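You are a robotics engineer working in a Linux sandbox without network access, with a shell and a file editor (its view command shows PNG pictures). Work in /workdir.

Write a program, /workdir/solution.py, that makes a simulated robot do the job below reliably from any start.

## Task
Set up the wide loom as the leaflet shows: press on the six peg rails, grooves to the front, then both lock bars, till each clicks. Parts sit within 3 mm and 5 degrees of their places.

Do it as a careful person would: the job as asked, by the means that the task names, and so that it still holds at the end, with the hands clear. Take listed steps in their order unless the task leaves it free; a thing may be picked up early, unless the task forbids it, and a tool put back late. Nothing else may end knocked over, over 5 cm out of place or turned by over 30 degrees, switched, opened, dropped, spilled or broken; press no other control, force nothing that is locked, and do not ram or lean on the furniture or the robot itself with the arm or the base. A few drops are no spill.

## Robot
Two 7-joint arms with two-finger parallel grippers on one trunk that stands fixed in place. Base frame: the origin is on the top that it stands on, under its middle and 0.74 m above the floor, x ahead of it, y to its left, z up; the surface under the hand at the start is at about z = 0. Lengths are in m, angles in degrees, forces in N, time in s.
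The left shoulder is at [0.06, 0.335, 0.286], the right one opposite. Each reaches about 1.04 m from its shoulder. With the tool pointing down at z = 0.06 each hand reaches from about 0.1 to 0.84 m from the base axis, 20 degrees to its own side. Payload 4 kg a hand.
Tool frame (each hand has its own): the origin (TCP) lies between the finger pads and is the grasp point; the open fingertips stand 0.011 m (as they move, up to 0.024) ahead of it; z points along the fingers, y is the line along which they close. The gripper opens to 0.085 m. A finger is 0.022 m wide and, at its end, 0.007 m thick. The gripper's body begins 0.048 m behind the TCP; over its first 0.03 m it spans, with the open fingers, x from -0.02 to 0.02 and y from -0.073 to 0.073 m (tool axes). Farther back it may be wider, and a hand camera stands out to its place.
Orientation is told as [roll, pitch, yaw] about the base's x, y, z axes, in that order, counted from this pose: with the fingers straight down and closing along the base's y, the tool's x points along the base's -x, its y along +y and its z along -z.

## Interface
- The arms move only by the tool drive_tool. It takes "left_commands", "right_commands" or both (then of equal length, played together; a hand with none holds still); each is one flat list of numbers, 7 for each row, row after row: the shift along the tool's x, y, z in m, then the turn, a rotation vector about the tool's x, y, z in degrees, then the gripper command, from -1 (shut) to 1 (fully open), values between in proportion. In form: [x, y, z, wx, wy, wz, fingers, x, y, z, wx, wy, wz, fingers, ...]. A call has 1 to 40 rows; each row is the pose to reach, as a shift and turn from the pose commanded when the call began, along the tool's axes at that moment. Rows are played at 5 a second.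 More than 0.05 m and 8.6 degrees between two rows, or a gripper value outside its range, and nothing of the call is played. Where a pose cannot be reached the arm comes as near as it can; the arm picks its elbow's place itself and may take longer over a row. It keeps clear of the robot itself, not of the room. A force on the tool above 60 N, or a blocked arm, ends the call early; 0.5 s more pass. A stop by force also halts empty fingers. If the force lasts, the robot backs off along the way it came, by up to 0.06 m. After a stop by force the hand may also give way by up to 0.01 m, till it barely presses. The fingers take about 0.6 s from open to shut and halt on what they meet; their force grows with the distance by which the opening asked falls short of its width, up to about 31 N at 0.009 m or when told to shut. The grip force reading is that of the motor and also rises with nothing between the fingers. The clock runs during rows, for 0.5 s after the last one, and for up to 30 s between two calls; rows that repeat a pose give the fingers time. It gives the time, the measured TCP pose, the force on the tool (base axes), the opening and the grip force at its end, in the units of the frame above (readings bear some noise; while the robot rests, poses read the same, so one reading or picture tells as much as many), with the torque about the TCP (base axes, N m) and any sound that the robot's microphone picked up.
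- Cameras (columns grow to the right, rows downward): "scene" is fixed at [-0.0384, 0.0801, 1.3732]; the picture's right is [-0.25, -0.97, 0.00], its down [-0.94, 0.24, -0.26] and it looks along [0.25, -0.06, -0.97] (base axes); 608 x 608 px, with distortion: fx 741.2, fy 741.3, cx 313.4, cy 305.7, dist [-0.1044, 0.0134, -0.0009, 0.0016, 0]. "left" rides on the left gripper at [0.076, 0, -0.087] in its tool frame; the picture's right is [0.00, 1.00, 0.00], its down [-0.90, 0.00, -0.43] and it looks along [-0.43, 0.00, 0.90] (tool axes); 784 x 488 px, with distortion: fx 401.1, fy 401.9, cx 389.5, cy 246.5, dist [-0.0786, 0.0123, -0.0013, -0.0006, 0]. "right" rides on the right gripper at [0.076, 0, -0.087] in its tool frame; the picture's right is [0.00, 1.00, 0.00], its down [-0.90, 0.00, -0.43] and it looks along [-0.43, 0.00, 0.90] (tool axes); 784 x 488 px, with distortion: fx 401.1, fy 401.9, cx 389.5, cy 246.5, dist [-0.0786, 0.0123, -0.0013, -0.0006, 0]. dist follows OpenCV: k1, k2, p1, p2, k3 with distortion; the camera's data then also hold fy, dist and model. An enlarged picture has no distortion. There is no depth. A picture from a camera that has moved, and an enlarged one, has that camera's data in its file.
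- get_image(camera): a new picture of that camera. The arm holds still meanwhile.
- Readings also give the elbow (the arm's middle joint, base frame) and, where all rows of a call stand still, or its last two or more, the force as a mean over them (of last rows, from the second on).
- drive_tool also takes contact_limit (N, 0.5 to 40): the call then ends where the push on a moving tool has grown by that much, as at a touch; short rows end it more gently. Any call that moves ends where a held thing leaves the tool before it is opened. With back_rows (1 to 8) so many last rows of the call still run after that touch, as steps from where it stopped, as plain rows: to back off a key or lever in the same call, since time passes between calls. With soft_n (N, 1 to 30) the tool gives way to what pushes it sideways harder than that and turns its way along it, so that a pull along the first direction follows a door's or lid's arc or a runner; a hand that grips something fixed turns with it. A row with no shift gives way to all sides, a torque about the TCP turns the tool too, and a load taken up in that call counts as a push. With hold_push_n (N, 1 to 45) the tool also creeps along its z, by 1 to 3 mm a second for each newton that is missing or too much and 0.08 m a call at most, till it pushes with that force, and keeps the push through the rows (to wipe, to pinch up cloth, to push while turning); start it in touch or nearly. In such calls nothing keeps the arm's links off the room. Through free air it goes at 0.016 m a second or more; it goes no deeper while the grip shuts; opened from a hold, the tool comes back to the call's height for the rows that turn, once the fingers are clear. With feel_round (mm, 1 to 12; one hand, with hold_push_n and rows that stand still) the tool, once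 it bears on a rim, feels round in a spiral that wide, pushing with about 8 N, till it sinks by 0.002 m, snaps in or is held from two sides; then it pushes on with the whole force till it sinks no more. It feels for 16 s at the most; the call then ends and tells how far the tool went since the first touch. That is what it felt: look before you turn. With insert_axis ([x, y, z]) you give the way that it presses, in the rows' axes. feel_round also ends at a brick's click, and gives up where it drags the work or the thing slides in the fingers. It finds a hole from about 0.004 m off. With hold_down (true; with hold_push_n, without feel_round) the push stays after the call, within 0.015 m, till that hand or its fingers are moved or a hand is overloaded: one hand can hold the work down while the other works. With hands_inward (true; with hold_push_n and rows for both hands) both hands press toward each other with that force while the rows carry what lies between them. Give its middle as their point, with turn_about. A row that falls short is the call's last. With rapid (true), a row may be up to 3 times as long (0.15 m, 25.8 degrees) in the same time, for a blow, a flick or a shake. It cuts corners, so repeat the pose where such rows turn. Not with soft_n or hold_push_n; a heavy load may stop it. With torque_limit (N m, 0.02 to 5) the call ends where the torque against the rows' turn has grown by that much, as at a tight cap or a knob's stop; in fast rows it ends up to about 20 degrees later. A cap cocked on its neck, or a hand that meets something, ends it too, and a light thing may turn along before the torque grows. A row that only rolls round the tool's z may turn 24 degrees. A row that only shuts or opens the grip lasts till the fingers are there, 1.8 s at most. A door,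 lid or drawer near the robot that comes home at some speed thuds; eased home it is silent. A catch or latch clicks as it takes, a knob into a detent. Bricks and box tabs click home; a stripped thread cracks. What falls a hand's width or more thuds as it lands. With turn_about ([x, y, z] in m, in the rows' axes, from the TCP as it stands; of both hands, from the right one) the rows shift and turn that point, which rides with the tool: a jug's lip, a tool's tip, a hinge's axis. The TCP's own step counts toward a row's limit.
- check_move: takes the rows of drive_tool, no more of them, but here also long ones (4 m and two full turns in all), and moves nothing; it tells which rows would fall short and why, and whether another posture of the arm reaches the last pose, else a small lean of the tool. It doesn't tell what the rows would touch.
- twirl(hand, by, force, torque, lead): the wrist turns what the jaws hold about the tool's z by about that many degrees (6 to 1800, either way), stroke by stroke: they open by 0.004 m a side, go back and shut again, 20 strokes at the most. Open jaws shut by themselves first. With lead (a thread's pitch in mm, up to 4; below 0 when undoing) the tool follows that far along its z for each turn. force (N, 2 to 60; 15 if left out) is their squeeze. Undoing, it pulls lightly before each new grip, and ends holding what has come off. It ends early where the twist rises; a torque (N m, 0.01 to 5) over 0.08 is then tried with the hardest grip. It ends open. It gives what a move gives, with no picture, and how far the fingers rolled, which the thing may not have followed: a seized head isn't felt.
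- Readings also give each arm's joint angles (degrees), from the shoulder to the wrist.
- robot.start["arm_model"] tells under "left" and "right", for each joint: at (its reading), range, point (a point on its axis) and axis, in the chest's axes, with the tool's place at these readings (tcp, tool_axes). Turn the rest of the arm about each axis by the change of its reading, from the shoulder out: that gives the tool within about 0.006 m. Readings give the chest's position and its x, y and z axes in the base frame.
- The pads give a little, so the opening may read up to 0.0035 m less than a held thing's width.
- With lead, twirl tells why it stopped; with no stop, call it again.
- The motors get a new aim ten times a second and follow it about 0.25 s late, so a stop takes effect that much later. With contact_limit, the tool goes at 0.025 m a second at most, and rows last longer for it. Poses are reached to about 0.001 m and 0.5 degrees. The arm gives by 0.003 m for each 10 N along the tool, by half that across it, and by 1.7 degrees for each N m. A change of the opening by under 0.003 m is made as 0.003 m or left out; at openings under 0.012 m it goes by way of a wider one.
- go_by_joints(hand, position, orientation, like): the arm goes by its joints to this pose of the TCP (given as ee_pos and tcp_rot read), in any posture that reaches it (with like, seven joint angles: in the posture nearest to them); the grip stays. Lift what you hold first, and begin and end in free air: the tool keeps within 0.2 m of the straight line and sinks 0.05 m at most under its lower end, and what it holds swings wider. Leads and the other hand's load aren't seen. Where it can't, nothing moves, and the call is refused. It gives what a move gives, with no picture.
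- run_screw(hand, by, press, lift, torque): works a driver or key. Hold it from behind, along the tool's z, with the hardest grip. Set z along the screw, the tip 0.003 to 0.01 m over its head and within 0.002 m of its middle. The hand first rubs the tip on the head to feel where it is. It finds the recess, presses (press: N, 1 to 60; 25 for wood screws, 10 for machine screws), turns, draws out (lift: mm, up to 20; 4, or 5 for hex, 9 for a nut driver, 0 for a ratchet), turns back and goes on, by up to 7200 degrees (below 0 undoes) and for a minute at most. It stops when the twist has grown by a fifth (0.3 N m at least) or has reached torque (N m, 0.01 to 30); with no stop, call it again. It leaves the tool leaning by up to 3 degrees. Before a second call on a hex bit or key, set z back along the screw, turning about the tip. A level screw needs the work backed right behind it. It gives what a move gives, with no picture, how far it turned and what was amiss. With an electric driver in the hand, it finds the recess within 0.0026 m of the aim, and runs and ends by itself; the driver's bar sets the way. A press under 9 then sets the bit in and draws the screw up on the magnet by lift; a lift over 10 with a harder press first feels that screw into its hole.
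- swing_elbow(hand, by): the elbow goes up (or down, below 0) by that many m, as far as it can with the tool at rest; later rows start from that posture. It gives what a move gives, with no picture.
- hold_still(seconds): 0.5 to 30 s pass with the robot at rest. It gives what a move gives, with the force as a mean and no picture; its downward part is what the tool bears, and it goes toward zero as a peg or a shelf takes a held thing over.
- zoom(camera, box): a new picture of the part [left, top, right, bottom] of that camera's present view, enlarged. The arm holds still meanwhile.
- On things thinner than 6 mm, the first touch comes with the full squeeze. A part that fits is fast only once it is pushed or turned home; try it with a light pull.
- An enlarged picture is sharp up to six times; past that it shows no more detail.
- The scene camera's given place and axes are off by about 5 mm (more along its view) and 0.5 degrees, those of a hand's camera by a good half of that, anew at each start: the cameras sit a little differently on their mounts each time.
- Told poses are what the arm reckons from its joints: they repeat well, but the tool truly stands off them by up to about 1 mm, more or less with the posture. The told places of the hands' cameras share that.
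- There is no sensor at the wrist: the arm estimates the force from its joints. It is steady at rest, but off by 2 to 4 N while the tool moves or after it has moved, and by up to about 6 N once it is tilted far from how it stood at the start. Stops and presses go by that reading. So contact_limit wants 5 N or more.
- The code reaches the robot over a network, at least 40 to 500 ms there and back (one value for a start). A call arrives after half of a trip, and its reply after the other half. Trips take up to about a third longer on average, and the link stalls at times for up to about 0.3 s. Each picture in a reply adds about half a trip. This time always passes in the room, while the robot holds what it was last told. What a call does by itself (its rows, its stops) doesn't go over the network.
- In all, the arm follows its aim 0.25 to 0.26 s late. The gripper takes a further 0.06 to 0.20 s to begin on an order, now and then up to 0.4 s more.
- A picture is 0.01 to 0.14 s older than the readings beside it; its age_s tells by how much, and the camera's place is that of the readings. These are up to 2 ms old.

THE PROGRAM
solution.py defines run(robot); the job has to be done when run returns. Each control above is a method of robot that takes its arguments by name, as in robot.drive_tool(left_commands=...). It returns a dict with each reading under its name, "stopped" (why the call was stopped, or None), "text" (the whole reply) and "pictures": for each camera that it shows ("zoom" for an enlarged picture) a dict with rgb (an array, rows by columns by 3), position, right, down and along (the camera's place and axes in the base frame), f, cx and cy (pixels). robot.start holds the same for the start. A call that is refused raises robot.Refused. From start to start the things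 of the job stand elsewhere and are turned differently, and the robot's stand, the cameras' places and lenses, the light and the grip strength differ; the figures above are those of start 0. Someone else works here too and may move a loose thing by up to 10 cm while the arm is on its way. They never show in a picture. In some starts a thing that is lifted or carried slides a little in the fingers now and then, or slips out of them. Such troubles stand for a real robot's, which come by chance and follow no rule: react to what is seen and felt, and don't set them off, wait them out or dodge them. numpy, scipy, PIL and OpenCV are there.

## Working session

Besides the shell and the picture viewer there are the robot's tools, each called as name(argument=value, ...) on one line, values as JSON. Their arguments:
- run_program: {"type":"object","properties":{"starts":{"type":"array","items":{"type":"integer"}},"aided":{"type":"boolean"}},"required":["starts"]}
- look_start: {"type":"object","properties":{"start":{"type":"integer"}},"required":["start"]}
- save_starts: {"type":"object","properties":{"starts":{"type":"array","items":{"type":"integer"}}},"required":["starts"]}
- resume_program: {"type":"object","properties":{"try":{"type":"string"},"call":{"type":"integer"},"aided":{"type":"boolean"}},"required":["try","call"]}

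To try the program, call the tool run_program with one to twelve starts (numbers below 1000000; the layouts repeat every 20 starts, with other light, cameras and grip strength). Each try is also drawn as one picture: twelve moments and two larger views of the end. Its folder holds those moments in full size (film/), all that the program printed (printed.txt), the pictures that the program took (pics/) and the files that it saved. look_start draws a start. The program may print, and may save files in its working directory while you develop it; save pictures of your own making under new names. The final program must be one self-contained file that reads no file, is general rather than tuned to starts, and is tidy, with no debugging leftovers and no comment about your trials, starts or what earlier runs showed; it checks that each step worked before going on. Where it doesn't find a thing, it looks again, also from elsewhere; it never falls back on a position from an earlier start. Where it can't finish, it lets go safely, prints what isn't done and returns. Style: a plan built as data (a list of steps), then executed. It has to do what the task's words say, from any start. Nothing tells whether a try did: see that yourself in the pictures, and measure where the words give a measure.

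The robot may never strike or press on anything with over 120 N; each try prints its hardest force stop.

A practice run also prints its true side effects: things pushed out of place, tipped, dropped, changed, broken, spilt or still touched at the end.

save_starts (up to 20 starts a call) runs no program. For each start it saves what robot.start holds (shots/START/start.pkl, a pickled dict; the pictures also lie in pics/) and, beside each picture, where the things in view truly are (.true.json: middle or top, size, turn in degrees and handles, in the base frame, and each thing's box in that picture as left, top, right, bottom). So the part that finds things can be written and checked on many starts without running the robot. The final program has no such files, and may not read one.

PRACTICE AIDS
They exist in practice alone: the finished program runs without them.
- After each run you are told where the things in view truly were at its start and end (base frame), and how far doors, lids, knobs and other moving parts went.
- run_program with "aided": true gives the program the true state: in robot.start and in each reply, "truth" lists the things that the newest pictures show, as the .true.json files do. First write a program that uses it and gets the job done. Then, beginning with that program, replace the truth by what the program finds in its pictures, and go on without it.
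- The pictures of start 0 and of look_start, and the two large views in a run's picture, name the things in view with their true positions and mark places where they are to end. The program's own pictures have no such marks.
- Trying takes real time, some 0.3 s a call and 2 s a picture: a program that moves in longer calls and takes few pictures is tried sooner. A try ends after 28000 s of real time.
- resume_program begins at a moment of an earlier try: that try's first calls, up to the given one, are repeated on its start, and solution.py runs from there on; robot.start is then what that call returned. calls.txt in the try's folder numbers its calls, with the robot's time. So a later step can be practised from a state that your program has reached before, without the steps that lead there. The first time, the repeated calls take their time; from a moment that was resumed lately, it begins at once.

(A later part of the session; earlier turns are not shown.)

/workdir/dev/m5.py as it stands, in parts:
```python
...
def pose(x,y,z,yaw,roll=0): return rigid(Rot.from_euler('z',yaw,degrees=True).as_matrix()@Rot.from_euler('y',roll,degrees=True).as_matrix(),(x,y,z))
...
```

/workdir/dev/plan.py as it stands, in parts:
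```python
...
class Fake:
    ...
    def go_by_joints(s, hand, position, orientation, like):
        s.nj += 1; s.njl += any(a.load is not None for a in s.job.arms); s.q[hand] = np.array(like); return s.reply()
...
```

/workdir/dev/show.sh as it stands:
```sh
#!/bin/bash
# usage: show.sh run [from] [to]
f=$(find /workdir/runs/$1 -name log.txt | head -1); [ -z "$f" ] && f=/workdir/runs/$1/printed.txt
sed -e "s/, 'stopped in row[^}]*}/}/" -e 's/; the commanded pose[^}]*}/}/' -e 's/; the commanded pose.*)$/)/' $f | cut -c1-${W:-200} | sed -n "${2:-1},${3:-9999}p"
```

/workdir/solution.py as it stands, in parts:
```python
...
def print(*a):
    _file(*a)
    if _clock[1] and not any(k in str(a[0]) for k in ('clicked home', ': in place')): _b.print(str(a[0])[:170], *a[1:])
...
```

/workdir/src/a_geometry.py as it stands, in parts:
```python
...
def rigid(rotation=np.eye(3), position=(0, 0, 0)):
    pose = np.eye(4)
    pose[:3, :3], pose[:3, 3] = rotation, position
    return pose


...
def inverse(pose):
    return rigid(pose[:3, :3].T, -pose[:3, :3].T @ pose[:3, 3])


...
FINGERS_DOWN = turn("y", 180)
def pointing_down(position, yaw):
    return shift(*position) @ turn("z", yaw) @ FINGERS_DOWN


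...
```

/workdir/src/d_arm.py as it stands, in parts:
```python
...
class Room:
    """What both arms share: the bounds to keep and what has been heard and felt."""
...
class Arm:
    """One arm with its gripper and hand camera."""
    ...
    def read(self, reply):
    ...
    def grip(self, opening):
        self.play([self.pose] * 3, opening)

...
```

```bash
cd /workdir && W=230 dev/show.sh 015_start2 | awk '/lane 4: clicked/{f=1} f' | head -60; echo ======; W=230 dev/show.sh 015_start12 | awk '/lane 3: clicked/{f=1} f' | head -50
```

```text
blue rail in lane 4: clicked home
  329#188 straighten left [-32.4, 22.2, 32.3, 98.9, -13.1, 62.6, 13.6] <300.3 679.8 219.3|y-124.7 p0.0 r180.0> <300.3 679.8 219.3|y-124.7 p0.0 r180.0> False
  335#192 examining [m0.93 q0.30 n443] <-0.0 0.5 -0.0|y0.1 p-0.1 r0.4>
  338#194 examining [m0.82 q0.53 n890] <0.5 0.1 0.1|y0.0 p-0.0 r-0.8>
  338#194 examined blue 2 0 <307.6 -352.5 14.0|y-89.0 p0.0 r-90.0>
standing up a blue part
  342#196 pick right [m0.94 q0.24 n423] <0.1 -0.2 -0.0|y0.0 p0.1 r0.0> <16.0 30.0 21.8|y-0.0 p0.0 r-90.0> 0.048 0 2.442
  347#199 grip 0.0476 [0.0002, 0.0001, 0.0005] [-0.1, 2.3, -0.1]
  376#212 plate [m0.93 q0.35 n456] <290.2 -21.2 15.8|y-82.4 p0.0 r-0.1>
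  376#212 new blue [m0.97 q0.26 n257] <314.7 125.6 6.4|y-86.4 p-0.2 r90.0>
  379#214 examining [m0.95 q0.32 n429] <0.2 -0.0 0.2|y0.0 p0.1 r-0.8>
  382#216 examining [m0.85 q0.42 n851] <-0.3 0.0 -0.1|y0.0 p-0.0 r0.0>
  382#216 examined blue 2 0 <314.6 125.4 6.0|y-86.4 p0.0 r90.0>
standing up a blue part
  387#218 straighten left [0.6, 28.9, -62.0, 123.0, 34.8, 48.3, 2.1] <275.8 101.0 140.4|y93.7 p0.1 r179.9> <275.8 101.0 140.4|y93.7 p0.1 r179.9> False
  392#221 pick left [m0.88 q0.47 n410] <0.0 -0.0 -0.1|y0.0 p-0.0 r0.0> <-18.6 -40.0 21.8|y180.0 p0.0 r-90.0> 0.028 0.3 4.252
  397#224 grip 0.0276 [-0.0006, 0.0004, 0.0001] [-1.5, -1.3, 2.4]
  399#225 REPLY left {'stopped': 'stopped in row 9 (left hand): the held thing left the tool} [0.276, 0.1011, 0.1296] [44.2, 17.2, -2.9, 125.2, 1.7, 37.8, 38.1]
press on the blue rail in lane 6: the blue part slipped out of the fingers
  400#227 plate [m0.97 q0.20 n794] <290.1 -21.0 16.0|y-82.4 p0.1 r0.0>
  400#227 new blue [m0.77 q1.00 n232] <295.7 109.7 -0.1|y-81.0 p-0.2 r1.6>
  405#229 examining [m0.90 q0.36 n355] <0.3 0.2 -0.1|y-0.3 p-0.3 r0.9>
  408#231 examining [m0.71 q0.59 n690] <-0.1 0.1 0.2|y0.3 p0.4 r-0.5>
  408#231 examined blue 2 96 <296.0 109.0 0.0|y-81.2 p0.0 r0.0>
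moving a blue part to a better place
  413#233 pick left [m0.94 q0.29 n297] <0.0 0.3 0.0|y-0.1 p-0.0 r0.1> <-0.0 10.0 41.5|y-90.0 p0.0 r180.0> 0.008 1.4 2.763
  418#236 grip 0.0075 [0.0002, 0.0005, -0.0001] [0.7, -1.4, 2.6]
  431#243 plate [m0.90 q0.47 n1598] <290.2 -21.7 15.8|y-82.3 p-0.0 r-0.1>
  431#243 new blue [m0.96 q0.15 n223] <315.0 172.6 10.8|y-88.3 p1.9 r0.8>
  433#245 examining [m0.92 q0.36 n360] <0.1 0.7 -2.7|y-0.3 p-2.3 r-1.9>
  435#247 examining [m0.71 q0.69 n721] <-0.1 -0.4 0.0|y0.2 p0.5 r1.1>
  435#247 examined blue 2 89 <315.4 172.8 8.0|y-88.4 p0.0 r0.0>
  438#249 pick left [m0.88 q0.35 n300] <0.1 -0.4 0.0|y-0.0 p0.0 r0.0> <0.0 18.0 25.3|y-90.0 p0.0 r180.0> 0.012 0 0.4102
  443#252 grip 0.012 [-0.0001, 0.0004, -0.0002] [-2.2, -1.7, 1.2]
  447#255 load [m0.91 q0.27 n270] <-0.3 0.8 -7.2|y-0.1 p6.5 r-0.2> 0.012
  447#255 plate [m0.85 q0.58 n1759] <290.3 -20.9 15.9|y-82.3 p-0.1 r-0.1>
  447#255 line up 1.59 <0.9 -1.5 81.9|y-0.5 p6.3 r-0.3>
  452#257 load [m0.96 q0.38 n268] <0.5 -0.2 2.5|y0.1 p-1.8 r0.0> 0.012
  452#257 plate [m0.82 q0.69 n1529] <290.1 -21.2 16.2|y-82.2 p-0.1 r-0.2>
  452#257 line up 0.71 <0.1 0.7 11.6|y0.1 p-1.6 r0.1>
  453#259 load [m0.94 q0.43 n270] <-0.1 0.0 0.1|y-0.1 p0.1 r0.0> 0.012
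  453#259 plate [m0.80 q0.74 n1529] <290.2 -21.4 16.1|y-82.2 p-0.1 r-0.3>
  453#259 line up 0.39 <-0.2 0.3 10.6|y0.1 p0.2 r0.3>
  458#261 press -0.7 [-1.7, -0.1, 2.6] 5
  461#262 press -0.6 [-2.8, 1.2, 5.6] 5
  464#263 press -0.4 [-4.0, 2.1, 9.5] 5
  467#264 press -0.3 [-5.0, 3.4, 13.4] 5
  470#265 press -0.2 [-6.0, 4.5, 17.3] 5
  471#266 press -0.2 [-6.2, 5.0, 19.2] 5
  472#267 press 0.4 [-8.2, 6.2, 25.1] 6
blue rail in lane 6: clicked home
  484#273 straighten left [-21.2, 25.0, 48.8, 99.4, -20.2, 64.7, 20.5] <299.6 679.2 220.8|y-124.4 p-0.3 r-179.8> <299.6 679.2 220.8|y-124.4 p-0.3 r-179.8> False
  491#277 examining [m1.00 q0.02 n312] <-0.6 -0.2 -1.0|y-0.1 p0.1 r-0.7>
  494#279 examining [m0.99 q0.11 n662] <0.5 0.2 1.0|y0.0 p-0.0 r0.6>
  494#279 examined purple 2 0 <452.1 -280.8 8.0|y-178.8 p0.0 r0.0>
  499#281 straighten right [-28.5, 38.0, -59.0, 108.9, 39.6, 56.1, 42.6] <451.8 -257.9 140.2|y-88.6 p0.3 r179.9> <451.8 -257.9 140.2|y-88.6 p0.3 r179.9> False
  504#284 pick right [m1.00 q0.10 n334] <-0.1 0.2 -0.0|y0.1 p-0.0 r-0.0> <0.0 -22.0 36.8|y90.0 p0.0 r180.0> 0.01 1.008 1.245
  509#287 grip 0.01 [0.0003, 0.0004, 0.0004] [0.7, 2.3, 1.5]
  514#290 load [m0.96 q0.18 n271] <-0.9 0.5 -1.6|y0.1 p-0.9 r-0.0> 0.01
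  514#290 plate [m0.97 q0.23 n1627] <293.2 -21.2 15.7|y-82.3 p0.0 r0.0>
======
pink rail in lane 3: clicked home
  229#122 examining [m0.88 q0.38 n400] <0.3 -0.3 -0.4|y-0.2 p-0.2 r0.2>
  232#124 examining [m0.85 q0.41 n785] <-0.1 0.1 0.2|y0.2 p0.2 r-0.2>
  232#124 examined pink 2 97 <339.1 -221.2 8.0|y-86.7 p0.0 r0.0>
  234#126 pick right [m1.00 q0.07 n312] <-0.2 -0.2 -0.0|y0.0 p0.0 r0.0> <0.0 18.0 25.3|y-90.0 p0.0 r180.0> 0.012 0 0.3973
  238#128 REPLY right {'stopped': "stopped in row 7 (right hand): the force on the tool changed by as much as was asked} [0.3564, -0.2193, 0.0375] [9.9, 32.3, -13.8, 130.1, 22.2, 19.7, -39.5]
press on the pink rail in lane 5: the fingers met something on the way down
  241#131 examining [m0.93 q0.28 n381] <0.2 0.2 -0.4|y-0.2 p-0.4 r-0.2>
  244#133 examining [m0.87 q0.38 n770] <-0.1 0.0 0.3|y0.2 p0.3 r0.5>
  244#133 examined pink 2 123 <339.1 -221.2 8.0|y-86.7 p0.0 r0.0>
moving a pink part to a better place
  248#135 pick right [m1.00 q0.06 n321] <-0.0 -0.2 -0.1|y-0.0 p0.0 r0.0> <-0.0 10.0 34.5|y-90.0 p0.0 r180.0> 0.008 0.84 2.229
  253#138 grip 0.0077 [0.0003, -0.0007, -0.0005] [1.5, -0.2, 1.9]
  266#145 plate [m0.90 q0.48 n748] <304.7 73.0 15.7|y-83.6 p-0.0 r-0.0>
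  266#145 new pink [m1.00 q0.04 n231] <335.0 -156.7 9.0|y-86.8 p1.0 r0.4>
  268#147 examining [m0.89 q0.39 n400] <0.5 0.6 -0.4|y-0.2 p-0.2 r0.1>
  271#149 examining [m0.86 q0.56 n792] <-0.1 -0.1 0.2|y0.2 p0.2 r0.4>
  271#149 examined pink 2 120 <335.5 -157.1 8.0|y-86.8 p0.0 r0.0>
  273#151 pick right [m0.00 q2.25 n314] <0.0 0.0 0.0|y-0.0 p0.0 r0.0> <0.0 18.0 25.3|y-90.0 p0.0 r180.0> 0.012 0 0.2558
press on the pink rail in lane 5: a pink part is not under the hand as expected
  276#154 examining [m0.00 q2.25 n397] <0.0 0.0 0.0|y-0.0 p0.0 r0.0>
press on the pink rail in lane 5: a pink part is no longer where it was
  278#156 plate [m0.90 q0.48 n734] <304.5 72.6 15.6|y-83.6 p-0.0 r-0.1>
  278#156 new pink [m0.97 q0.12 n194] <335.7 -205.8 7.3|y-90.9 p-0.3 r-0.0>
  280#158 examining [m0.89 q0.38 n399] <-0.1 0.2 -0.3|y-0.2 p-0.2 r0.3>
  283#160 examining [m0.89 q0.41 n782] <-0.2 0.3 0.5|y0.2 p0.3 r-0.4>
  283#160 examined pink 2 154 <336.1 -205.3 8.0|y-90.9 p0.0 r0.0>
  285#162 pick right [m1.00 q0.07 n312] <0.1 -0.4 -0.0|y-0.0 p0.0 r0.0> <0.0 18.0 25.3|y-90.0 p0.0 r180.0> 0.012 0 0.5389
  291#165 grip 0.0119 [0.0003, -0.0005, 0.0] [1.2, -0.8, 2.7]
  295#168 load [m0.86 q0.37 n284] <0.8 -0.6 -1.6|y-0.1 p0.3 r-0.0> 0.0119
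  295#168 plate [m0.91 q0.40 n1095] <304.9 72.5 16.1|y-83.5 p0.0 r-0.2>
  295#168 line up 1.61 <1.0 -1.6 86.6|y-0.2 p0.2 r-0.1>
  300#170 load [m0.85 q0.45 n287] <0.0 0.3 0.1|y0.1 p0.9 r0.0> 0.0119
  300#170 plate [m0.83 q0.70 n1090] <304.9 72.4 15.9|y-83.5 p-0.0 r-0.2>
  300#170 line up 0.55 <-0.3 -0.2 10.1|y-0.2 p1.1 r-0.1>
  305#172 press -0 [-1.6, -1.5, 2.8] 2
  308#173 press 0.4 [-0.8, -1.0, 5.5] 2
  311#174 press 0.5 [-0.7, -1.1, 9.1] 2
  314#175 press 0.4 [-1.1, -2.0, 13.3] 2
  316#176 press 0.6 [-2.0, -3.1, 17.6] 2
  318#177 press 1.4 [-3.2, -4.2, 20.1] 3
pink rail in lane 5: clicked home
  332#186 examining [m0.93 q0.32 n371] <-0.5 3.3 3.5|y-0.1 p0.3 r0.0>
  335#188 examining [m0.72 q0.67 n754] <-0.4 -0.1 0.6|y0.2 p0.3 r1.0>
  335#188 examined blue 2 111 <299.9 408.9 8.0|y-84.2 p0.0 r0.0>
  338#190 pick left [m0.97 q0.14 n297] <-0.0 -0.9 0.0|y0.0 p-0.0 r0.0> <0.0 20.9 26.5|y-90.0 p0.0 r173.0> 0.012 0.42 0.5777
  343#193 grip 0.0119 [0.0004, 0.0003, -0.0001] [-1.0, 0.6, 2.2]
  348#196 load [m0.90 q0.43 n280] <-1.3 -0.0 -0.1|y0.1 p-0.3 r0.0> 0.0119
  348#196 plate [m0.93 q0.37 n1238] <304.8 75.0 16.1|y-83.5 p-0.0 r-0.1>
  348#196 line up 2.76 <2.0 0.3 88.8|y0.5 p-0.3 r-0.2>
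```

View /workdir/runs/015_start12/film.png

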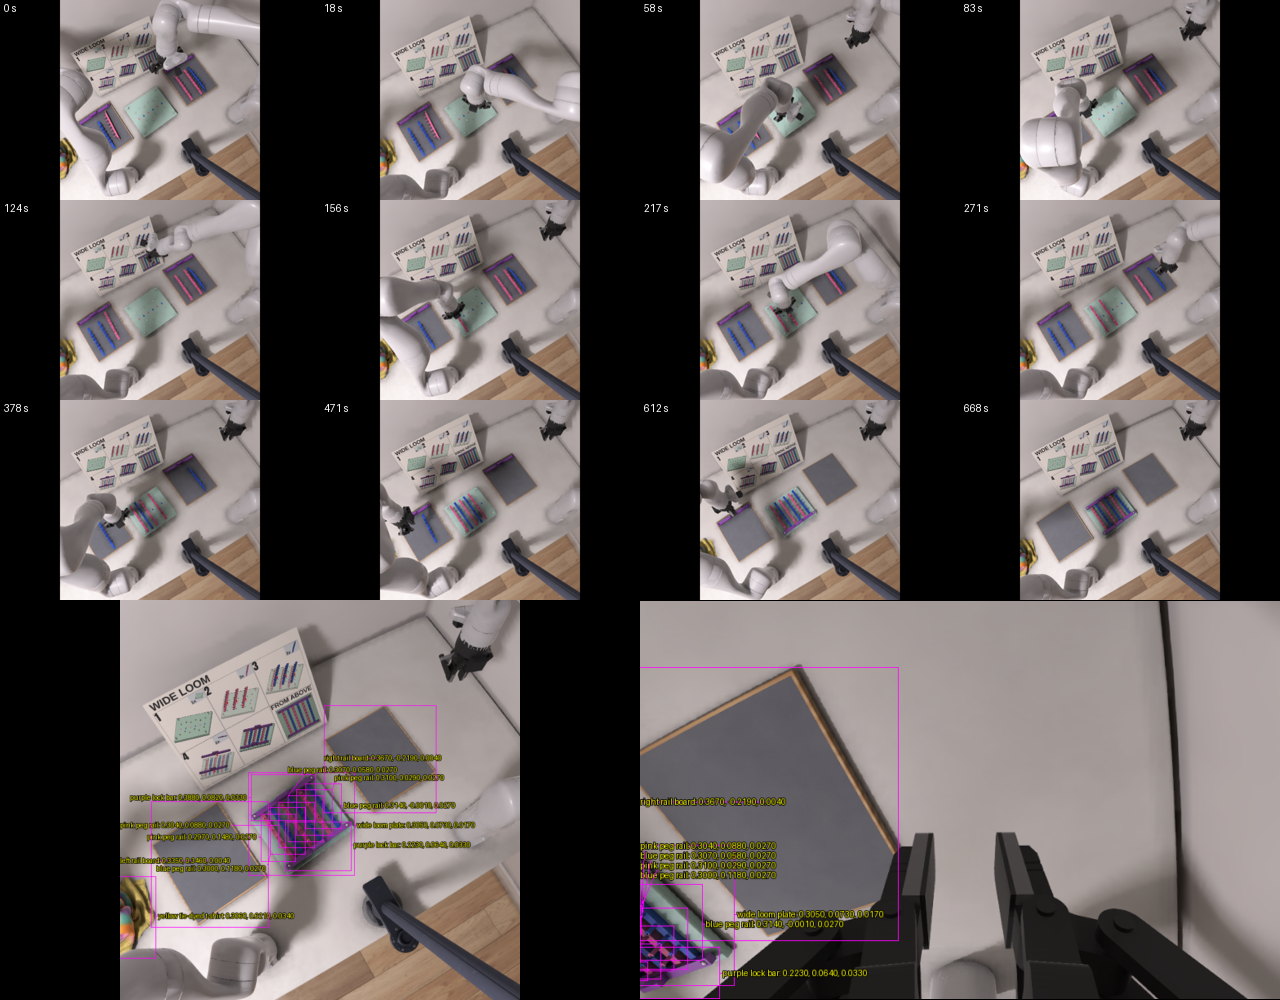

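```bash
cd /workdir && sed -n '124,131p' runs/015_start12/calls.txt | cut -c1-400; echo; sed -n '196,213p' runs/015_start2/calls.txt | cut -c1-300; ls runs/015_start2/film runs/015_start2/pics | tr '\n' ' ' | cut -c1-3000; cat dev/sheet.py
```

```text
124 231.9 s get_image
125 234.3 s drive_tool
126 234.5 s get_image
127 235.8 s drive_tool
128 237.8 s drive_tool
129 239.3 s drive_tool
130 240.9 s drive_tool
131 241.0 s get_image

196 342.1 s get_image
197 343.4 s drive_tool
198 345.5 s drive_tool
199 346.9 s drive_tool
200 349.0 s drive_tool
201 352.6 s drive_tool
202 354.9 s drive_tool
203 359.7 s drive_tool
204 361.0 s drive_tool
205 362.6 s drive_tool
206 363.7 s drive_tool
207 364.9 s drive_tool
208 368.5 s drive_tool
209 371.6 s drive_tool
210 375.2 s drive_tool
211 376.1 s drive_tool
212 376.2 s get_image
213 379.3 s drive_tool
runs/015_start2/film: 00_0s.png 01_22s.png 02_61s.png 03_87s.png 04_111s.png 05_144s.png 06_204s.png 07_255s.png 08_319s.png 09_400s.png 10_549s.png 11_620s.png  runs/015_start2/pics: 000_left.json 000_left.png 000_right.json 000_right.png 000_scene.json 000_scene.png 001_scene.json 001_scene.png 007_right.json 007_right.png 011_right.json 011_right.png 014_right.json 014_right.png 016_right.json 016_right.png 021_right.json 021_right.png 025_right.json 025_right.png 027_right.json 027_right.png 035_left.json 035_left.png 042_left.json 042_left.png 044_left.json 044_left.png 047_left.json 047_left.png 049_left.json 049_left.png 052_left.json 052_left.png 054_left.json 054_left.png 058_left.json 058_left.png 060_left.json 060_left.png 066_left.json 066_left.png 074_left.json 074_left.png 077_left.json 077_left.png 079_left.json 079_left.png 095_left.json 095_left.png 104_right.json 104_right.png 106_right.json 106_right.png 109_right.json 109_right.png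 116_right.json 116_right.png 118_right.json 118_right.png 133_right.json 133_right.png 136_right.json 136_right.png 138_right.json 138_right.png 145_right.json 145_right.png 147_right.json 147_right.png 149_right.json 149_right.png 165_left.json 165_left.png 167_left.json 167_left.png 170_left.json 170_left.png 176_left.json 176_left.png 179_left.json 179_left.png 191_left.json 191_left.png 193_left.json 193_left.png 199_left.json 199_left.png 205_left.json 205_left.png 207_left.json 207_left.png 227_right.json 227_right.png 230_right.json 230_right.png 232_right.json 232_right.png 249_left.json 249_left.png 252_left.json 252_left.png 254_left.json 254_left.png 259_left.json 259_left.png 266_left.json 266_left.png 268_left.json 268_left.png 270_left.json 270_left.png 272_left.json 272_left.png 283_left.json 283_left.png 285_left.json 285_left.png 287_left.json 287_left.png 289_left.json 289_left.png 296_left.json 296_left.png 298_left.json 298_left.png 300_left.json 300_left.png 319_right.json 319_right.png 322_right.json 322_right.png 327_right.json 327_right.png 333_right.json 333_right.png 335_right.json 335_right.png 337_right.json 337_right.png 357_left.json 357_left.png 359_left.json 359_left.png 364_left.json 364_left.png 370_left.json 370_left.png 373_left.json 373_left.png 375_left.json 375_left.png 389_left.json 389_left.png 
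import sys,glob,cv2,numpy as np
run=sys.argv[1]; fs=sorted(glob.glob(f'runs/{run}*/pics/*.png'))
sel=eval(sys.argv[2]); cols=int(sys.argv[3]) if len(sys.argv)>3 else 3; sc=float(sys.argv[4]) if len(sys.argv)>4 else 0.65
ims=[]
for i in sel:
    im=cv2.resize(cv2.imread(fs[i]),(int(784*sc),int(488*sc)),interpolation=cv2.INTER_AREA); cv2.putText(im,f'{i} '+fs[i].split('/')[-1][:-4],(4,16),0,.5,(0,255,255)); ims.append(im)
while len(ims)%cols: ims.append(ims[0]*0)
cv2.imwrite('v/a.png',np.vstack([np.hstack(ims[k:k+cols]) for k in range(0,len(ims),cols)])); print(len(fs))
```

```bash
cd /workdir && cat > dev/pics.py <<'EOF'
"""pics.py run name,name,... [cols] [scale]: contact sheet of pictures by number"""
import sys,glob,cv2,numpy as np
run=sys.argv[1]; cols=int(sys.argv[3]) if len(sys.argv)>3 else 3; sc=float(sys.argv[4]) if len(sys.argv)>4 else 0.6
ims=[]
for n in sys.argv[2].split(','):
    f=(glob.glob(f'runs/{run}/pics/{n}*.png')+glob.glob(f'runs/{run}/film/{n[1:]}*.png'))[0]
    im=cv2.imread(f); s=min(784*sc/im.shape[1],488*sc/im.shape[0]); im=cv2.resize(im,None,fx=s,fy=s,interpolation=cv2.INTER_AREA)
    o=np.zeros((int(488*sc)+1,int(784*sc)+1,3),np.uint8); o[:im.shape[0],:im.shape[1]]=im
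    cv2.putText(o,f.split('/')[-1][:-4],(4,16),0,.5,(0,255,255)); ims.append(o)
while len(ims)%cols: ims.append(ims[0]*0)
cv2.imwrite('v/a.png',np.vstack([np.hstack(ims[k:k+cols]) for k in range(0,len(ims),cols)]))
EOF
python3 dev/pics.py 015_start2 227,230,232,249,259,266 3 0.6; cp v/a.png v/b.png; ls runs/015_start12/pics | grep png | tr '\n' ' ' | cut -c500-1200
```

```text
g 166_right.png 177_right.png 179_right.png 182_right.png 184_right.png 187_right.png 189_right.png 191_right.png 193_right.png 196_right.png 202_right.png 204_right.png 222_left.png 224_left.png 227_left.png 233_left.png 235_left.png 247_left.png 250_left.png 252_left.png 258_left.png 260_left.png 276_right.png 278_right.png 280_right.png 299_left.png 301_left.png 303_left.png 305_left.png 311_left.png 313_left.png 315_left.png 318_left.png 340_right.png 342_right.png 348_right.png 354_right.png 356_right.png 375_left.png 377_left.png 384_left.png 390_left.png 392_left.png 406_left.png 
```

View /workdir/v/b.png

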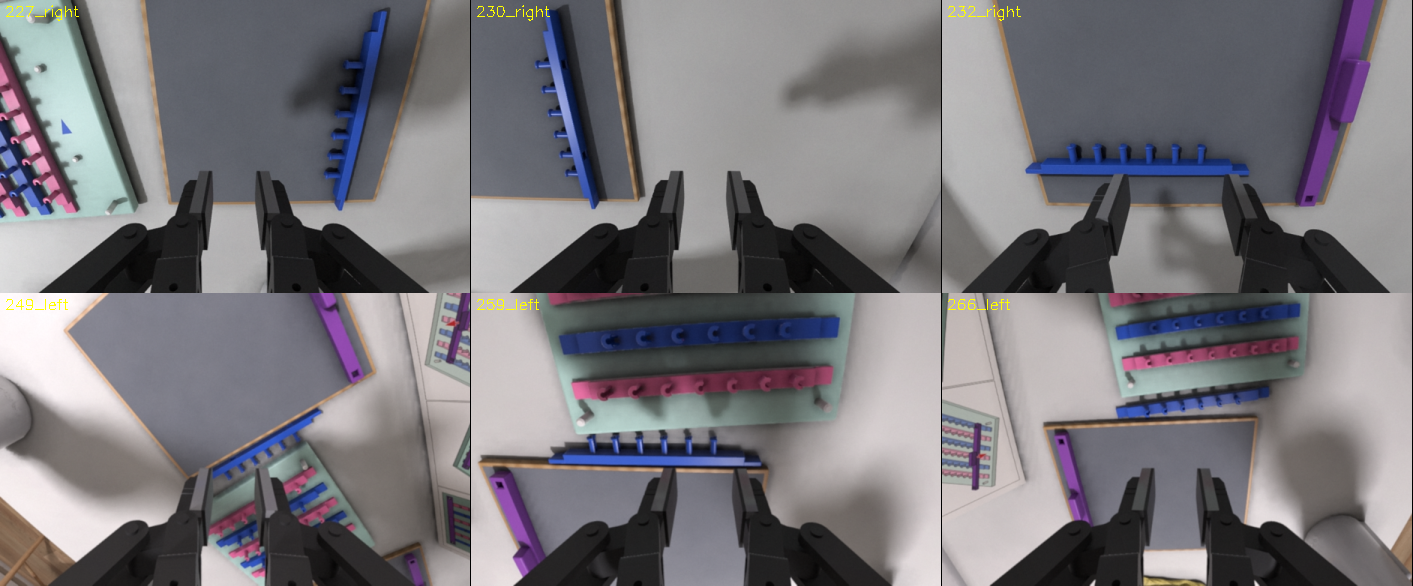

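```bash
cd /workdir && cat > dev/peek.py <<'EOF'
def run(robot):
    s = robot.start
    for n in ('left', 'right'):
        print(n, s[n + '_ee_pos'], s[n + '_tcp_rot'], s[n + '_gripper_width'], s[n + '_ft_force'], s[n + '_joint angles'])
    for cam in ('scene', 'left', 'right'):
        r = robot.get_image(camera=cam)
        for t in r.get('truth') or []:
            if 'rail' in t['name'] and 'board' not in t['name'] and abs(t['centre'][2] - 0.027) > 0.0005: print(cam, t['name'], t['centre'], t.get('yaw'), t.get('tilt'))
EOF
cp dev/peek.py solution.py
```

```text
(no output)
```

resume_program(try="015_start2", call=205, aided=true)

```text
start 2: the program ran to its end; ended at 363 s after 3 calls; force stops 0; side effects: wl rail5 is still touched; wl rail5 does not stay where it was left; picture: runs/016_start2/film.png
truly, at the start (base frame, m): wide loom plate middle [0.292, -0.021, 0.017], turned -82.0 degrees; pink peg rail middle [0.318, 0.175, 0.019], turned -87.0 degrees; blue peg rail middle [0.311, 0.305, 0.019], turned -87.0 degrees; pink peg rail middle [0.319, -0.284, 0.019], turned -89.0 degrees; blue peg rail middle [0.315, 0.24, 0.019], turned -87.0 degrees; pink peg rail middle [0.317, -0.219, 0.019], turned -89.0 degrees; blue peg rail middle [0.307, -0.341, 0.014], turned 91.0 degrees; purple lock bar middle [0.448, 0.247, 0.021], turned -87.0 degrees; purple lock bar middle [0.452, -0.281, 0.021], turned -89.0 degrees; right rail board middle [0.347, -0.283, 0.004], turned -89.0 degrees; wide loom leaflet middle [0.61, 0.009, 0.133], turned -93.0 degrees; left rail board middle [0.343, 0.242, 0.004], turned -87.0 degrees
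truly, at the end (base frame, m): wide loom plate middle [0.292, -0.021, 0.017], turned -82.0 degrees; pink peg rail middle [0.282, 0.054, 0.027], turned -82.0 degrees; blue peg rail middle [0.286, 0.024, 0.027], turned -82.0 degrees; pink peg rail middle [0.298, -0.065, 0.027], turned -82.0 degrees; blue peg rail middle [0.294, -0.036, 0.027], turned -82.0 degrees; pink peg rail middle [0.29, -0.006, 0.027], turned -82.0 degrees; blue peg rail middle [0.315, 0.135, 0.042], turned -87.0 degrees; purple lock bar middle [0.448, 0.247, 0.021], turned -87.0 degrees; purple lock bar middle [0.452, -0.281, 0.021], turned -89.0 degrees; left rail board middle [0.343, 0.242, 0.004], turned -87.0 degrees; yellow tie-dyed t-shirt middle [0.306, 0.521, 0.034], its own corners (two of the hem, then the upper outer ends) [[0.385, 0.529, 0.002], [0.314, 0.518, 0.001], [0.257, 0.619, 0.001], [0.36, 0.445, 0.001]], the middle of its top edge [0.218, 0.545, 0.008], 20% lying open; wide loom leaflet middle [0.61, 0.009, 0.133], turned -93.0 degrees; right rail board middle [0.347, -0.283, 0.004], turned -89.0 degrees
left [0.2994, 0.6796, 0.2206] [0.1, 0.0, -124.2] 0.0244 [-1.0, -0.8, 0.4] [-54.9, 20.4, 1.3, 98.0, -0.6, 61.5, 0.6]
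right [0.348, 0.1291, 0.0614] [0.1, 60.0, -87.0] 0.0532 [0.2, 4.2, 0.5] [-1.8, 70.8, -49.8, 121.6, 35.5, -21.6, 44.9]
scene blue peg rail [0.315, 0.135, 0.042] -87.0 12
left blue peg rail [0.315, 0.135, 0.042] -87.0 12
right blue peg rail [0.315, 0.135, 0.042] -87.0 12
```

```bash
cd /workdir && ls runs/016_start2/pics; python3 - <<'EOF'
import cv2,glob
f=sorted(glob.glob('runs/016_start2/pics/*right.png'))[-1]
im=cv2.imread(f); cv2.imwrite('v/a.png', cv2.resize(im[120:488,100:700],None,fx=2,fy=2,interpolation=cv2.INTER_CUBIC))
EOF
```

```text
244_scene.json
244_scene.png
245_left.json
245_left.png
246_right.json
246_right.png
```

View /workdir/v/a.png

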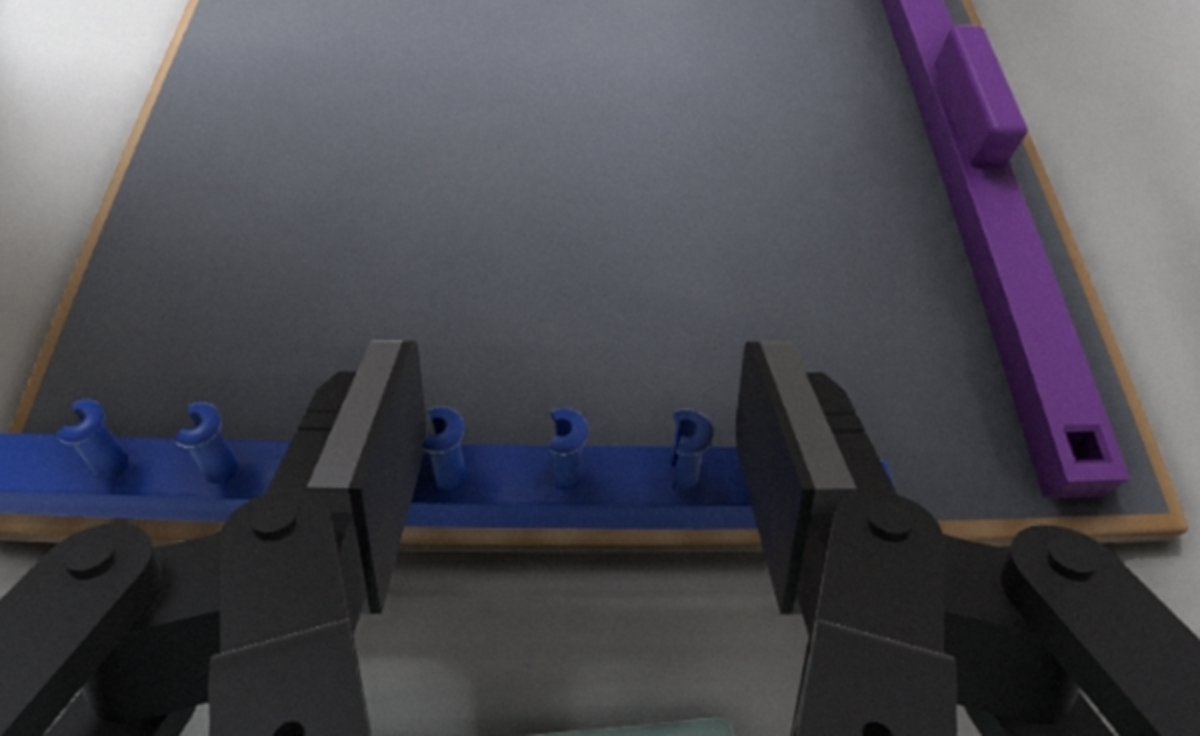

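resume_program(try="015_start12", call=128, aided=true)

```text
start 12: the program ran to its end; ended at 238 s after 3 calls; force stops 0; side effects: wl rail5 is still touched; picture: runs/017_start12/film.png
truly, at the start (base frame, m): wide loom plate middle [0.305, 0.073, 0.017], turned -84.0 degrees; pink peg rail middle [0.337, 0.3, 0.014], turned 91.0 degrees; pink peg rail middle [0.339, -0.221, 0.019], turned -87.0 degrees; blue peg rail middle [0.307, 0.343, 0.019], turned -84.0 degrees; pink peg rail middle [0.335, -0.156, 0.019], turned -87.0 degrees; blue peg rail middle [0.341, -0.256, 0.014], turned -85.0 degrees; purple lock bar middle [0.439, 0.357, 0.021], turned -84.0 degrees; purple lock bar middle [0.472, -0.213, 0.021], turned -87.0 degrees; right rail board middle [0.367, -0.219, 0.004], turned -87.0 degrees; left rail board middle [0.335, 0.346, 0.004], turned -84.0 degrees; wide loom leaflet middle [0.62, 0.075, 0.133], turned -90.0 degrees; yellow tie-dyed t-shirt middle [0.306, 0.621, 0.034], its own corners (two of the hem, then the upper outer ends) [[0.385, 0.629, 0.002], [0.314, 0.618, 0.001], [0.257, 0.719, 0.001], [0.36, 0.545, 0.001]], the middle of its top edge [0.218, 0.645, 0.008], 20% lying open
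truly, at the end (base frame, m): wide loom plate middle [0.305, 0.073, 0.017], turned -84.0 degrees; pink peg rail middle [0.297, 0.148, 0.027], turned -84.0 degrees; blue peg rail middle [0.3, 0.408, 0.019], turned -84.0 degrees; pink peg rail middle [0.339, -0.221, 0.019], turned -87.0 degrees; blue peg rail middle [0.307, 0.343, 0.019], turned -84.0 degrees; pink peg rail middle [0.303, 0.088, 0.027], turned -83.0 degrees; blue peg rail middle [0.341, -0.256, 0.014], turned -86.0 degrees; purple lock bar middle [0.439, 0.357, 0.021], turned -84.0 degrees; purple lock bar middle [0.472, -0.213, 0.021], turned -87.0 degrees; right rail board middle [0.367, -0.219, 0.004], turned -87.0 degrees; yellow tie-dyed t-shirt middle [0.306, 0.621, 0.034], its own corners (two of the hem, then the upper outer ends) [[0.385, 0.629, 0.002], [0.314, 0.618, 0.001], [0.257, 0.719, 0.001], [0.36, 0.545, 0.001]], the middle of its top edge [0.218, 0.645, 0.008], 20% lying open; wide loom leaflet middle [0.622, 0.073, 0.133], turned -89.0 degrees; left rail board middle [0.335, 0.346, 0.004], turned -84.0 degrees
left [0.3008, 0.6804, 0.2203] [0.2, 0.0, -124.5] 0.0241 [-0.9, 0.4, 0.1] [-44.8, 20.8, 15.1, 98.1, -6.2, 61.9, 6.4]
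right [0.3568, -0.2195, 0.0372] [0.0, 0.0, -176.9] 0.0241 [0.7, -1.0, 1.2] [9.9, 32.3, -13.8, 130.1, 22.2, 19.7, -39.5]
scene blue peg rail [0.3, 0.408, 0.019] -84.0 0
scene pink peg rail [0.339, -0.221, 0.019] -87.0 0
scene blue peg rail [0.307, 0.343, 0.019] -84.0 0
scene blue peg rail [0.341, -0.256, 0.014] -86.0 90
left blue peg rail [0.3, 0.408, 0.019] -84.0 0
left pink peg rail [0.339, -0.221, 0.019] -87.0 0
left blue peg rail [0.307, 0.343, 0.019] -84.0 0
left blue peg rail [0.341, -0.256, 0.014] -86.0 90
right blue peg rail [0.3, 0.408, 0.019] -84.0 0
right pink peg rail [0.339, -0.221, 0.019] -87.0 0
right blue peg rail [0.307, 0.343, 0.019] -84.0 0
right blue peg rail [0.341, -0.256, 0.014] -86.0 90
```

```bash
cd /workdir && ls runs/017_start12/pics; W=200 dev/show.sh 015_start12 | head -60; python3 - <<'EOF'
import cv2,glob
f=sorted(glob.glob('runs/017_start12/pics/*right.png'))[-1]
im=cv2.imread(f); cv2.imwrite('v/a.png', cv2.resize(im[60:488,150:650],None,fx=2,fy=2,interpolation=cv2.INTER_CUBIC))
EOF
```

```text
160_scene.json
160_scene.png
161_left.json
161_left.png
162_right.json
162_right.png
  5#3 straighten left [-32.9, 21.9, 31.4, 98.9, -12.6, 62.6, 12.8] <300.3 679.4 220.1|y-124.5 p0.0 r-179.9> <300.3 679.4 220.1|y-124.5 p0.0 r-179.9> False
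  11#7 plate [m0.86 q0.44 n511] <302.3 75.3 18.6|y-83.2 p-0.1 r-0.1>
  18#10 sighting [m0.83 q0.48 n550]
  21#12 sighting [m0.89 q0.34 n630]
  24#14 sighting [m0.82 q0.49 n571]
  28#16 sighting [m0.84 q0.45 n623]
  28#16 mount right <-2.5 1.6 3.6|y0.3 p-0.0 r0.1> <304.3 72.2 16.0|y-83.5 p0.0 r0.0> 0.2352
  33#19 new pink [m0.97 q0.17 n180] <338.9 -221.1 7.6|y-87.1 p-0.6 r0.9>
  33#19 new pink [m0.88 q0.31 n172] <335.0 -156.5 7.1|y-86.8 p-0.2 r0.5>
  33#19 new blue [m0.83 q0.54 n219] <339.4 -245.8 12.6|y-87.0 p-1.7 r90.9>
  33#19 new purple [m1.00 q0.08 n238] <473.5 -217.5 -0.9|y2.9 p-2.8 r0.5>
  36#21 board [m0.97 q0.67 n351] <368.2 -219.2 7.9|y-86.6 p-0.0 r-0.0>
  38#22 straighten right [26.0, 11.1, 35.3, 113.4, -7.9, 57.7, 9.4] <399.0 -350.3 219.5|y176.2 p-0.3 r-180.0> <399.0 -350.3 219.5|y176.2 p-0.3 r-180.0> False
  48#27 plate [m0.85 q0.45 n539] <302.8 74.0 15.7|y-83.8 p-0.0 r-0.0>
  51#28 straighten left [0.4, 25.6, -59.4, 117.4, 28.1, 52.5, -3.3] <295.6 94.3 168.5|y108.1 p-0.1 r179.8> <295.6 94.3 168.5|y108.1 p-0.1 r179.8> False
  58#31 sighting [m0.82 q0.53 n593]
  61#33 sighting [m0.84 q0.54 n538]
  64#35 sighting [m0.81 q0.52 n569]
  67#37 sighting [m0.85 q0.47 n572]
  67#37 mount left <-0.4 -1.4 -1.1|y-0.3 p-0.0 r0.2> <304.1 74.7 16.0|y-83.5 p0.0 r0.0> 0.777
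  70#39 new pink [m0.80 q0.53 n281] <335.6 291.0 11.0|y-88.9 p-0.9 r-85.2>
  70#39 new blue [m0.78 q0.83 n177] <300.6 347.5 0.9|y-83.7 p-1.7 r2.5>
  70#39 new blue [m0.67 q0.86 n226] <298.0 410.3 6.6|y-83.9 p-0.7 r-0.6>
  70#39 new purple [m0.98 q0.08 n122] <437.9 358.6 9.7|y-174.2 p-0.1 r-3.5>
  73#41 new blue [m0.97 q0.23 n160] <296.8 407.7 4.6|y-84.3 p-0.8 r-0.9>
  73#41 board [m0.82 q1.96 n332] <334.9 347.9 8.0|y-84.0 p-0.1 r0.0>
  78#44 examining [m0.95 q0.26 n473] <3.7 1.3 -1.0|y-1.0 p0.2 r-4.5>
  81#46 examining [m0.88 q0.42 n955] <0.0 0.0 0.1|y0.1 p-0.1 r0.6>
  81#46 examined pink 2 0 <336.9 289.7 14.0|y-88.9 p0.0 r-90.0>
standing up a pink part
  88#49 straighten left [-17.9, 26.7, 54.6, 99.5, -23.4, 65.9, 24.0] <300.1 678.9 220.7|y-124.7 p-0.2 r-179.8> <300.1 678.9 220.7|y-124.7 p-0.2 r-179.8> False
  99#54 pick right [m0.97 q0.24 n474] <0.1 0.3 -1.7|y-0.1 p-0.0 r0.0> <16.0 -40.0 21.8|y-0.0 p0.0 r-90.0> 0.048 0 3.742
  104#57 grip 0.0476 [-0.0003, 0.0001, 0.001] [-0.1, 1.1, 1.5]
  132#69 plate [m0.74 q0.68 n326] <304.0 74.5 15.9|y-83.4 p-0.0 r-0.0>
  132#69 new pink [m0.92 q0.30 n202] <337.8 296.2 7.4|y-88.0 p-0.1 r-0.5>
  135#71 examining [m0.90 q0.37 n383] <0.3 0.4 0.1|y-0.3 p-0.3 r0.1>
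  138#73 examining [m0.85 q0.44 n764] <-0.1 0.1 0.1|y0.2 p0.2 r-0.2>
  138#73 examined pink 2 104 <338.3 296.2 8.0|y-88.1 p0.0 r0.0>
  140#75 pick left [m1.00 q0.07 n297] <-0.1 -0.8 0.0|y-0.0 p-0.0 r0.0> <0.0 20.9 26.5|y-90.0 p0.0 r173.0> 0.012 0.42 0.5917
  146#78 grip 0.0119 [-0.0003, -0.0004, -0.0003] [-0.5, 0.2, 0.7]
  150#81 load [m0.85 q0.49 n289] <-1.6 0.7 0.0|y0.2 p0.3 r0.0> 0.0119
  150#81 plate [m0.88 q0.40 n628] <304.4 74.9 16.2|y-83.5 p0.0 r0.1>
  150#81 line up 0.71 <-0.7 -0.3 88.7|y-0.0 p0.1 r-0.2>
  154#83 load [m0.93 q0.36 n267] <0.6 0.1 -0.1|y-0.0 p-0.2 r0.1> 0.0119
  154#83 plate [m0.88 q0.40 n558] <304.3 74.5 16.3|y-83.5 p0.0 r0.0>
  154#83 line up 0.67 <-0.7 0.1 9.6|y-0.0 p-0.2 r0.0>
  159#85 press -0.5 [-1.9, -1.6, 0.7] 0
  162#86 press -0.3 [-3.2, -1.5, 6.6] 0
  165#87 press -0.1 [-3.6, -0.6, 11.9] 0
  168#88 press 0.7 [-4.2, -0.4, 14.2] 1
pink rail in lane 1: clicked home
  176#94 examining [m0.94 q0.25 n374] <-2.4 0.4 -0.3|y-0.2 p-0.3 r0.3>
  186#99 examining [m0.81 q0.64 n756] <1.2 -0.3 -2.0|y0.2 p0.2 r-0.1>
  186#99 examined pink 2 111 <335.3 -155.1 8.0|y-86.7 p0.0 r0.0>
  189#101 pick right [m1.00 q0.07 n310] <1.2 -0.4 -0.0|y-0.1 p0.0 r0.0> <0.0 18.0 25.3|y-90.0 p0.0 r180.0> 0.012 0 0.2513
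  194#104 grip 0.0119 [-0.0004, -0.0003, 0.0] [-0.8, -2.1, 0.2]
  198#107 load [m0.89 q0.31 n287] <0.7 0.1 -1.3|y0.0 p-0.1 r-0.0> 0.0119
  198#107 plate [m0.91 q0.32 n765] <305.0 72.5 16.3|y-83.6 p0.0 r-0.1>
  198#107 line up 1.51 <-1.5 -0.6 86.8|y0.0 p-0.3 r0.1>
  203#109 load [m0.87 q0.39 n288] <-0.2 0.0 0.3|y0.1 p1.2 r-0.0> 0.0119
```

View /workdir/v/a.png

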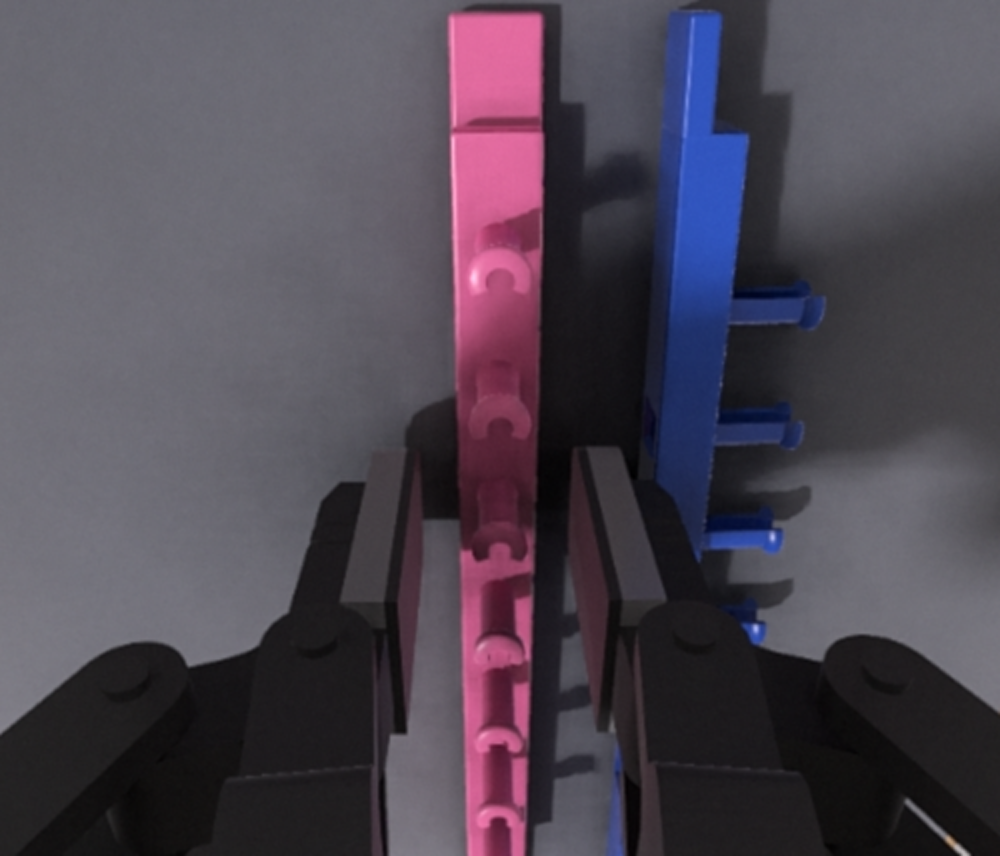

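```bash
cd /workdir && cat > dev/exp_finger.py <<'EOF'

def run(robot):
    room = Room(front=0.6)
    R, L = Arm(robot, 'right', room), Arm(robot, 'left', room)
    def go(arm, pose):
        o = Rotation.from_matrix((pose @ FINGERS_DOWN)[:3, :3]).as_euler("xyz", degrees=True)
        arm.read(robot.go_by_joints(hand=arm.name, position=pose[:3, 3].tolist(), orientation=o.tolist()))
    go(R, pointing_down((0.40, -0.12, 0.25), 0)); R.grip(0.024)
    # left camera level with the right fingers, looking along -y
    cam = rigid(np.c_[[0, 1, 0], [-0.903, 0, -0.43], [-0.43, 0, 0.903]], (0.076, 0, -0.087))
    want = rigid(np.c_[[-1, 0, 0], [0, 0, -1], [0, -1, 0]], (0.40, 0.13, 0.245))
    go(L, want @ inverse(cam))
    import pickle
    out = []
    for yaw in (0, 90):
        go(R, pointing_down((0.40, -0.12, 0.25), yaw))
        p = robot.zoom(camera='left', box=[310, 160, 470, 300])['pictures']['zoom']
        out.append((p, R.pose, R.opening))
    pickle.dump(out, open('finger.pkl', 'wb'))
EOF
cat src/a_geometry.py src/b_vision.py src/c_find.py src/d_arm.py dev/exp_finger.py > solution.py
```

```text
(no output)
```

run_program(starts=[6])

```text
start 6: the program crashed; ended at 5 s after 3 calls; force stops 0; side effects: none; picture: runs/018_start6/film.png
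truly, at the start (base frame, m): wide loom plate middle [0.297, 0.219, 0.017], turned -2.0 degrees; pink peg rail middle [0.304, 0.4, 0.019], turned -83.0 degrees; blue peg rail middle [0.289, 0.529, 0.019], turned -83.0 degrees; pink peg rail middle [0.327, -0.023, 0.019], turned -85.0 degrees; blue peg rail middle [0.296, 0.464, 0.019], turned -83.0 degrees; pink peg rail middle [0.322, 0.041, 0.019], turned -85.0 degrees; blue peg rail middle [0.332, -0.088, 0.019], turned -85.0 degrees; purple lock bar middle [0.428, 0.48, 0.021], turned -83.0 degrees; purple lock bar middle [0.459, -0.013, 0.021], turned -85.0 degrees; right rail board middle [0.355, -0.021, 0.004], turned -85.0 degrees; yellow tie-dyed t-shirt middle [0.306, 0.771, 0.034], its own corners (two of the hem, then the upper outer ends) [[0.386, 0.779, 0.002], [0.314, 0.768, 0.001], [0.257, 0.869, 0.001], [0.361, 0.695, 0.001]], the middle of its top edge [0.218, 0.795, 0.008], 20% lying open; left rail board middle [0.324, 0.468, 0.004], turned -83.0 degrees; wide loom leaflet middle [0.62, 0.225, 0.133], turned -90.0 degrees
truly, at the end (base frame, m): wide loom plate middle [0.297, 0.219, 0.017], turned -2.0 degrees; pink peg rail middle [0.304, 0.4, 0.019], turned -83.0 degrees; blue peg rail middle [0.289, 0.529, 0.019], turned -83.0 degrees; pink peg rail middle [0.327, -0.023, 0.019], turned -85.0 degrees; blue peg rail middle [0.296, 0.464, 0.019], turned -83.0 degrees; pink peg rail middle [0.322, 0.041, 0.019], turned -85.0 degrees; blue peg rail middle [0.332, -0.088, 0.019], turned -85.0 degrees; purple lock bar middle [0.428, 0.48, 0.021], turned -83.0 degrees; purple lock bar middle [0.459, -0.013, 0.021], turned -85.0 degrees; right rail board middle [0.355, -0.021, 0.004], turned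 -85.0 degrees; yellow tie-dyed t-shirt middle [0.306, 0.771, 0.034], its own corners (two of the hem, then the upper outer ends) [[0.386, 0.779, 0.002], [0.314, 0.768, 0.001], [0.257, 0.869, 0.001], [0.361, 0.695, 0.001]], the middle of its top edge [0.218, 0.795, 0.008], 20% lying open; left rail board middle [0.324, 0.468, 0.004], turned -83.0 degrees; wide loom leaflet middle [0.62, 0.225, 0.133], turned -90.0 degrees
Traceback (most recent call last):
  File "solution.py", line 961, in run
    go(L, want @ inverse(cam))
    ~~^^^^^^^^^^^^^^^^^^^^^^^^
  File "solution.py", line 956, in go
    arm.read(robot.go_by_joints(hand=arm.name, position=pose[:3, 3].tolist(), orientation=o.tolist()))
             ~~~~~~~~~~~~~~~~~~^^^^^^^^^^^^^^^^^^^^^^^^^^^^^^^^^^^^^^^^^^^^^^^^^^^^^^^^^^^^^^^^^^^^^^
Refused: it found no way there; nothing moved
```

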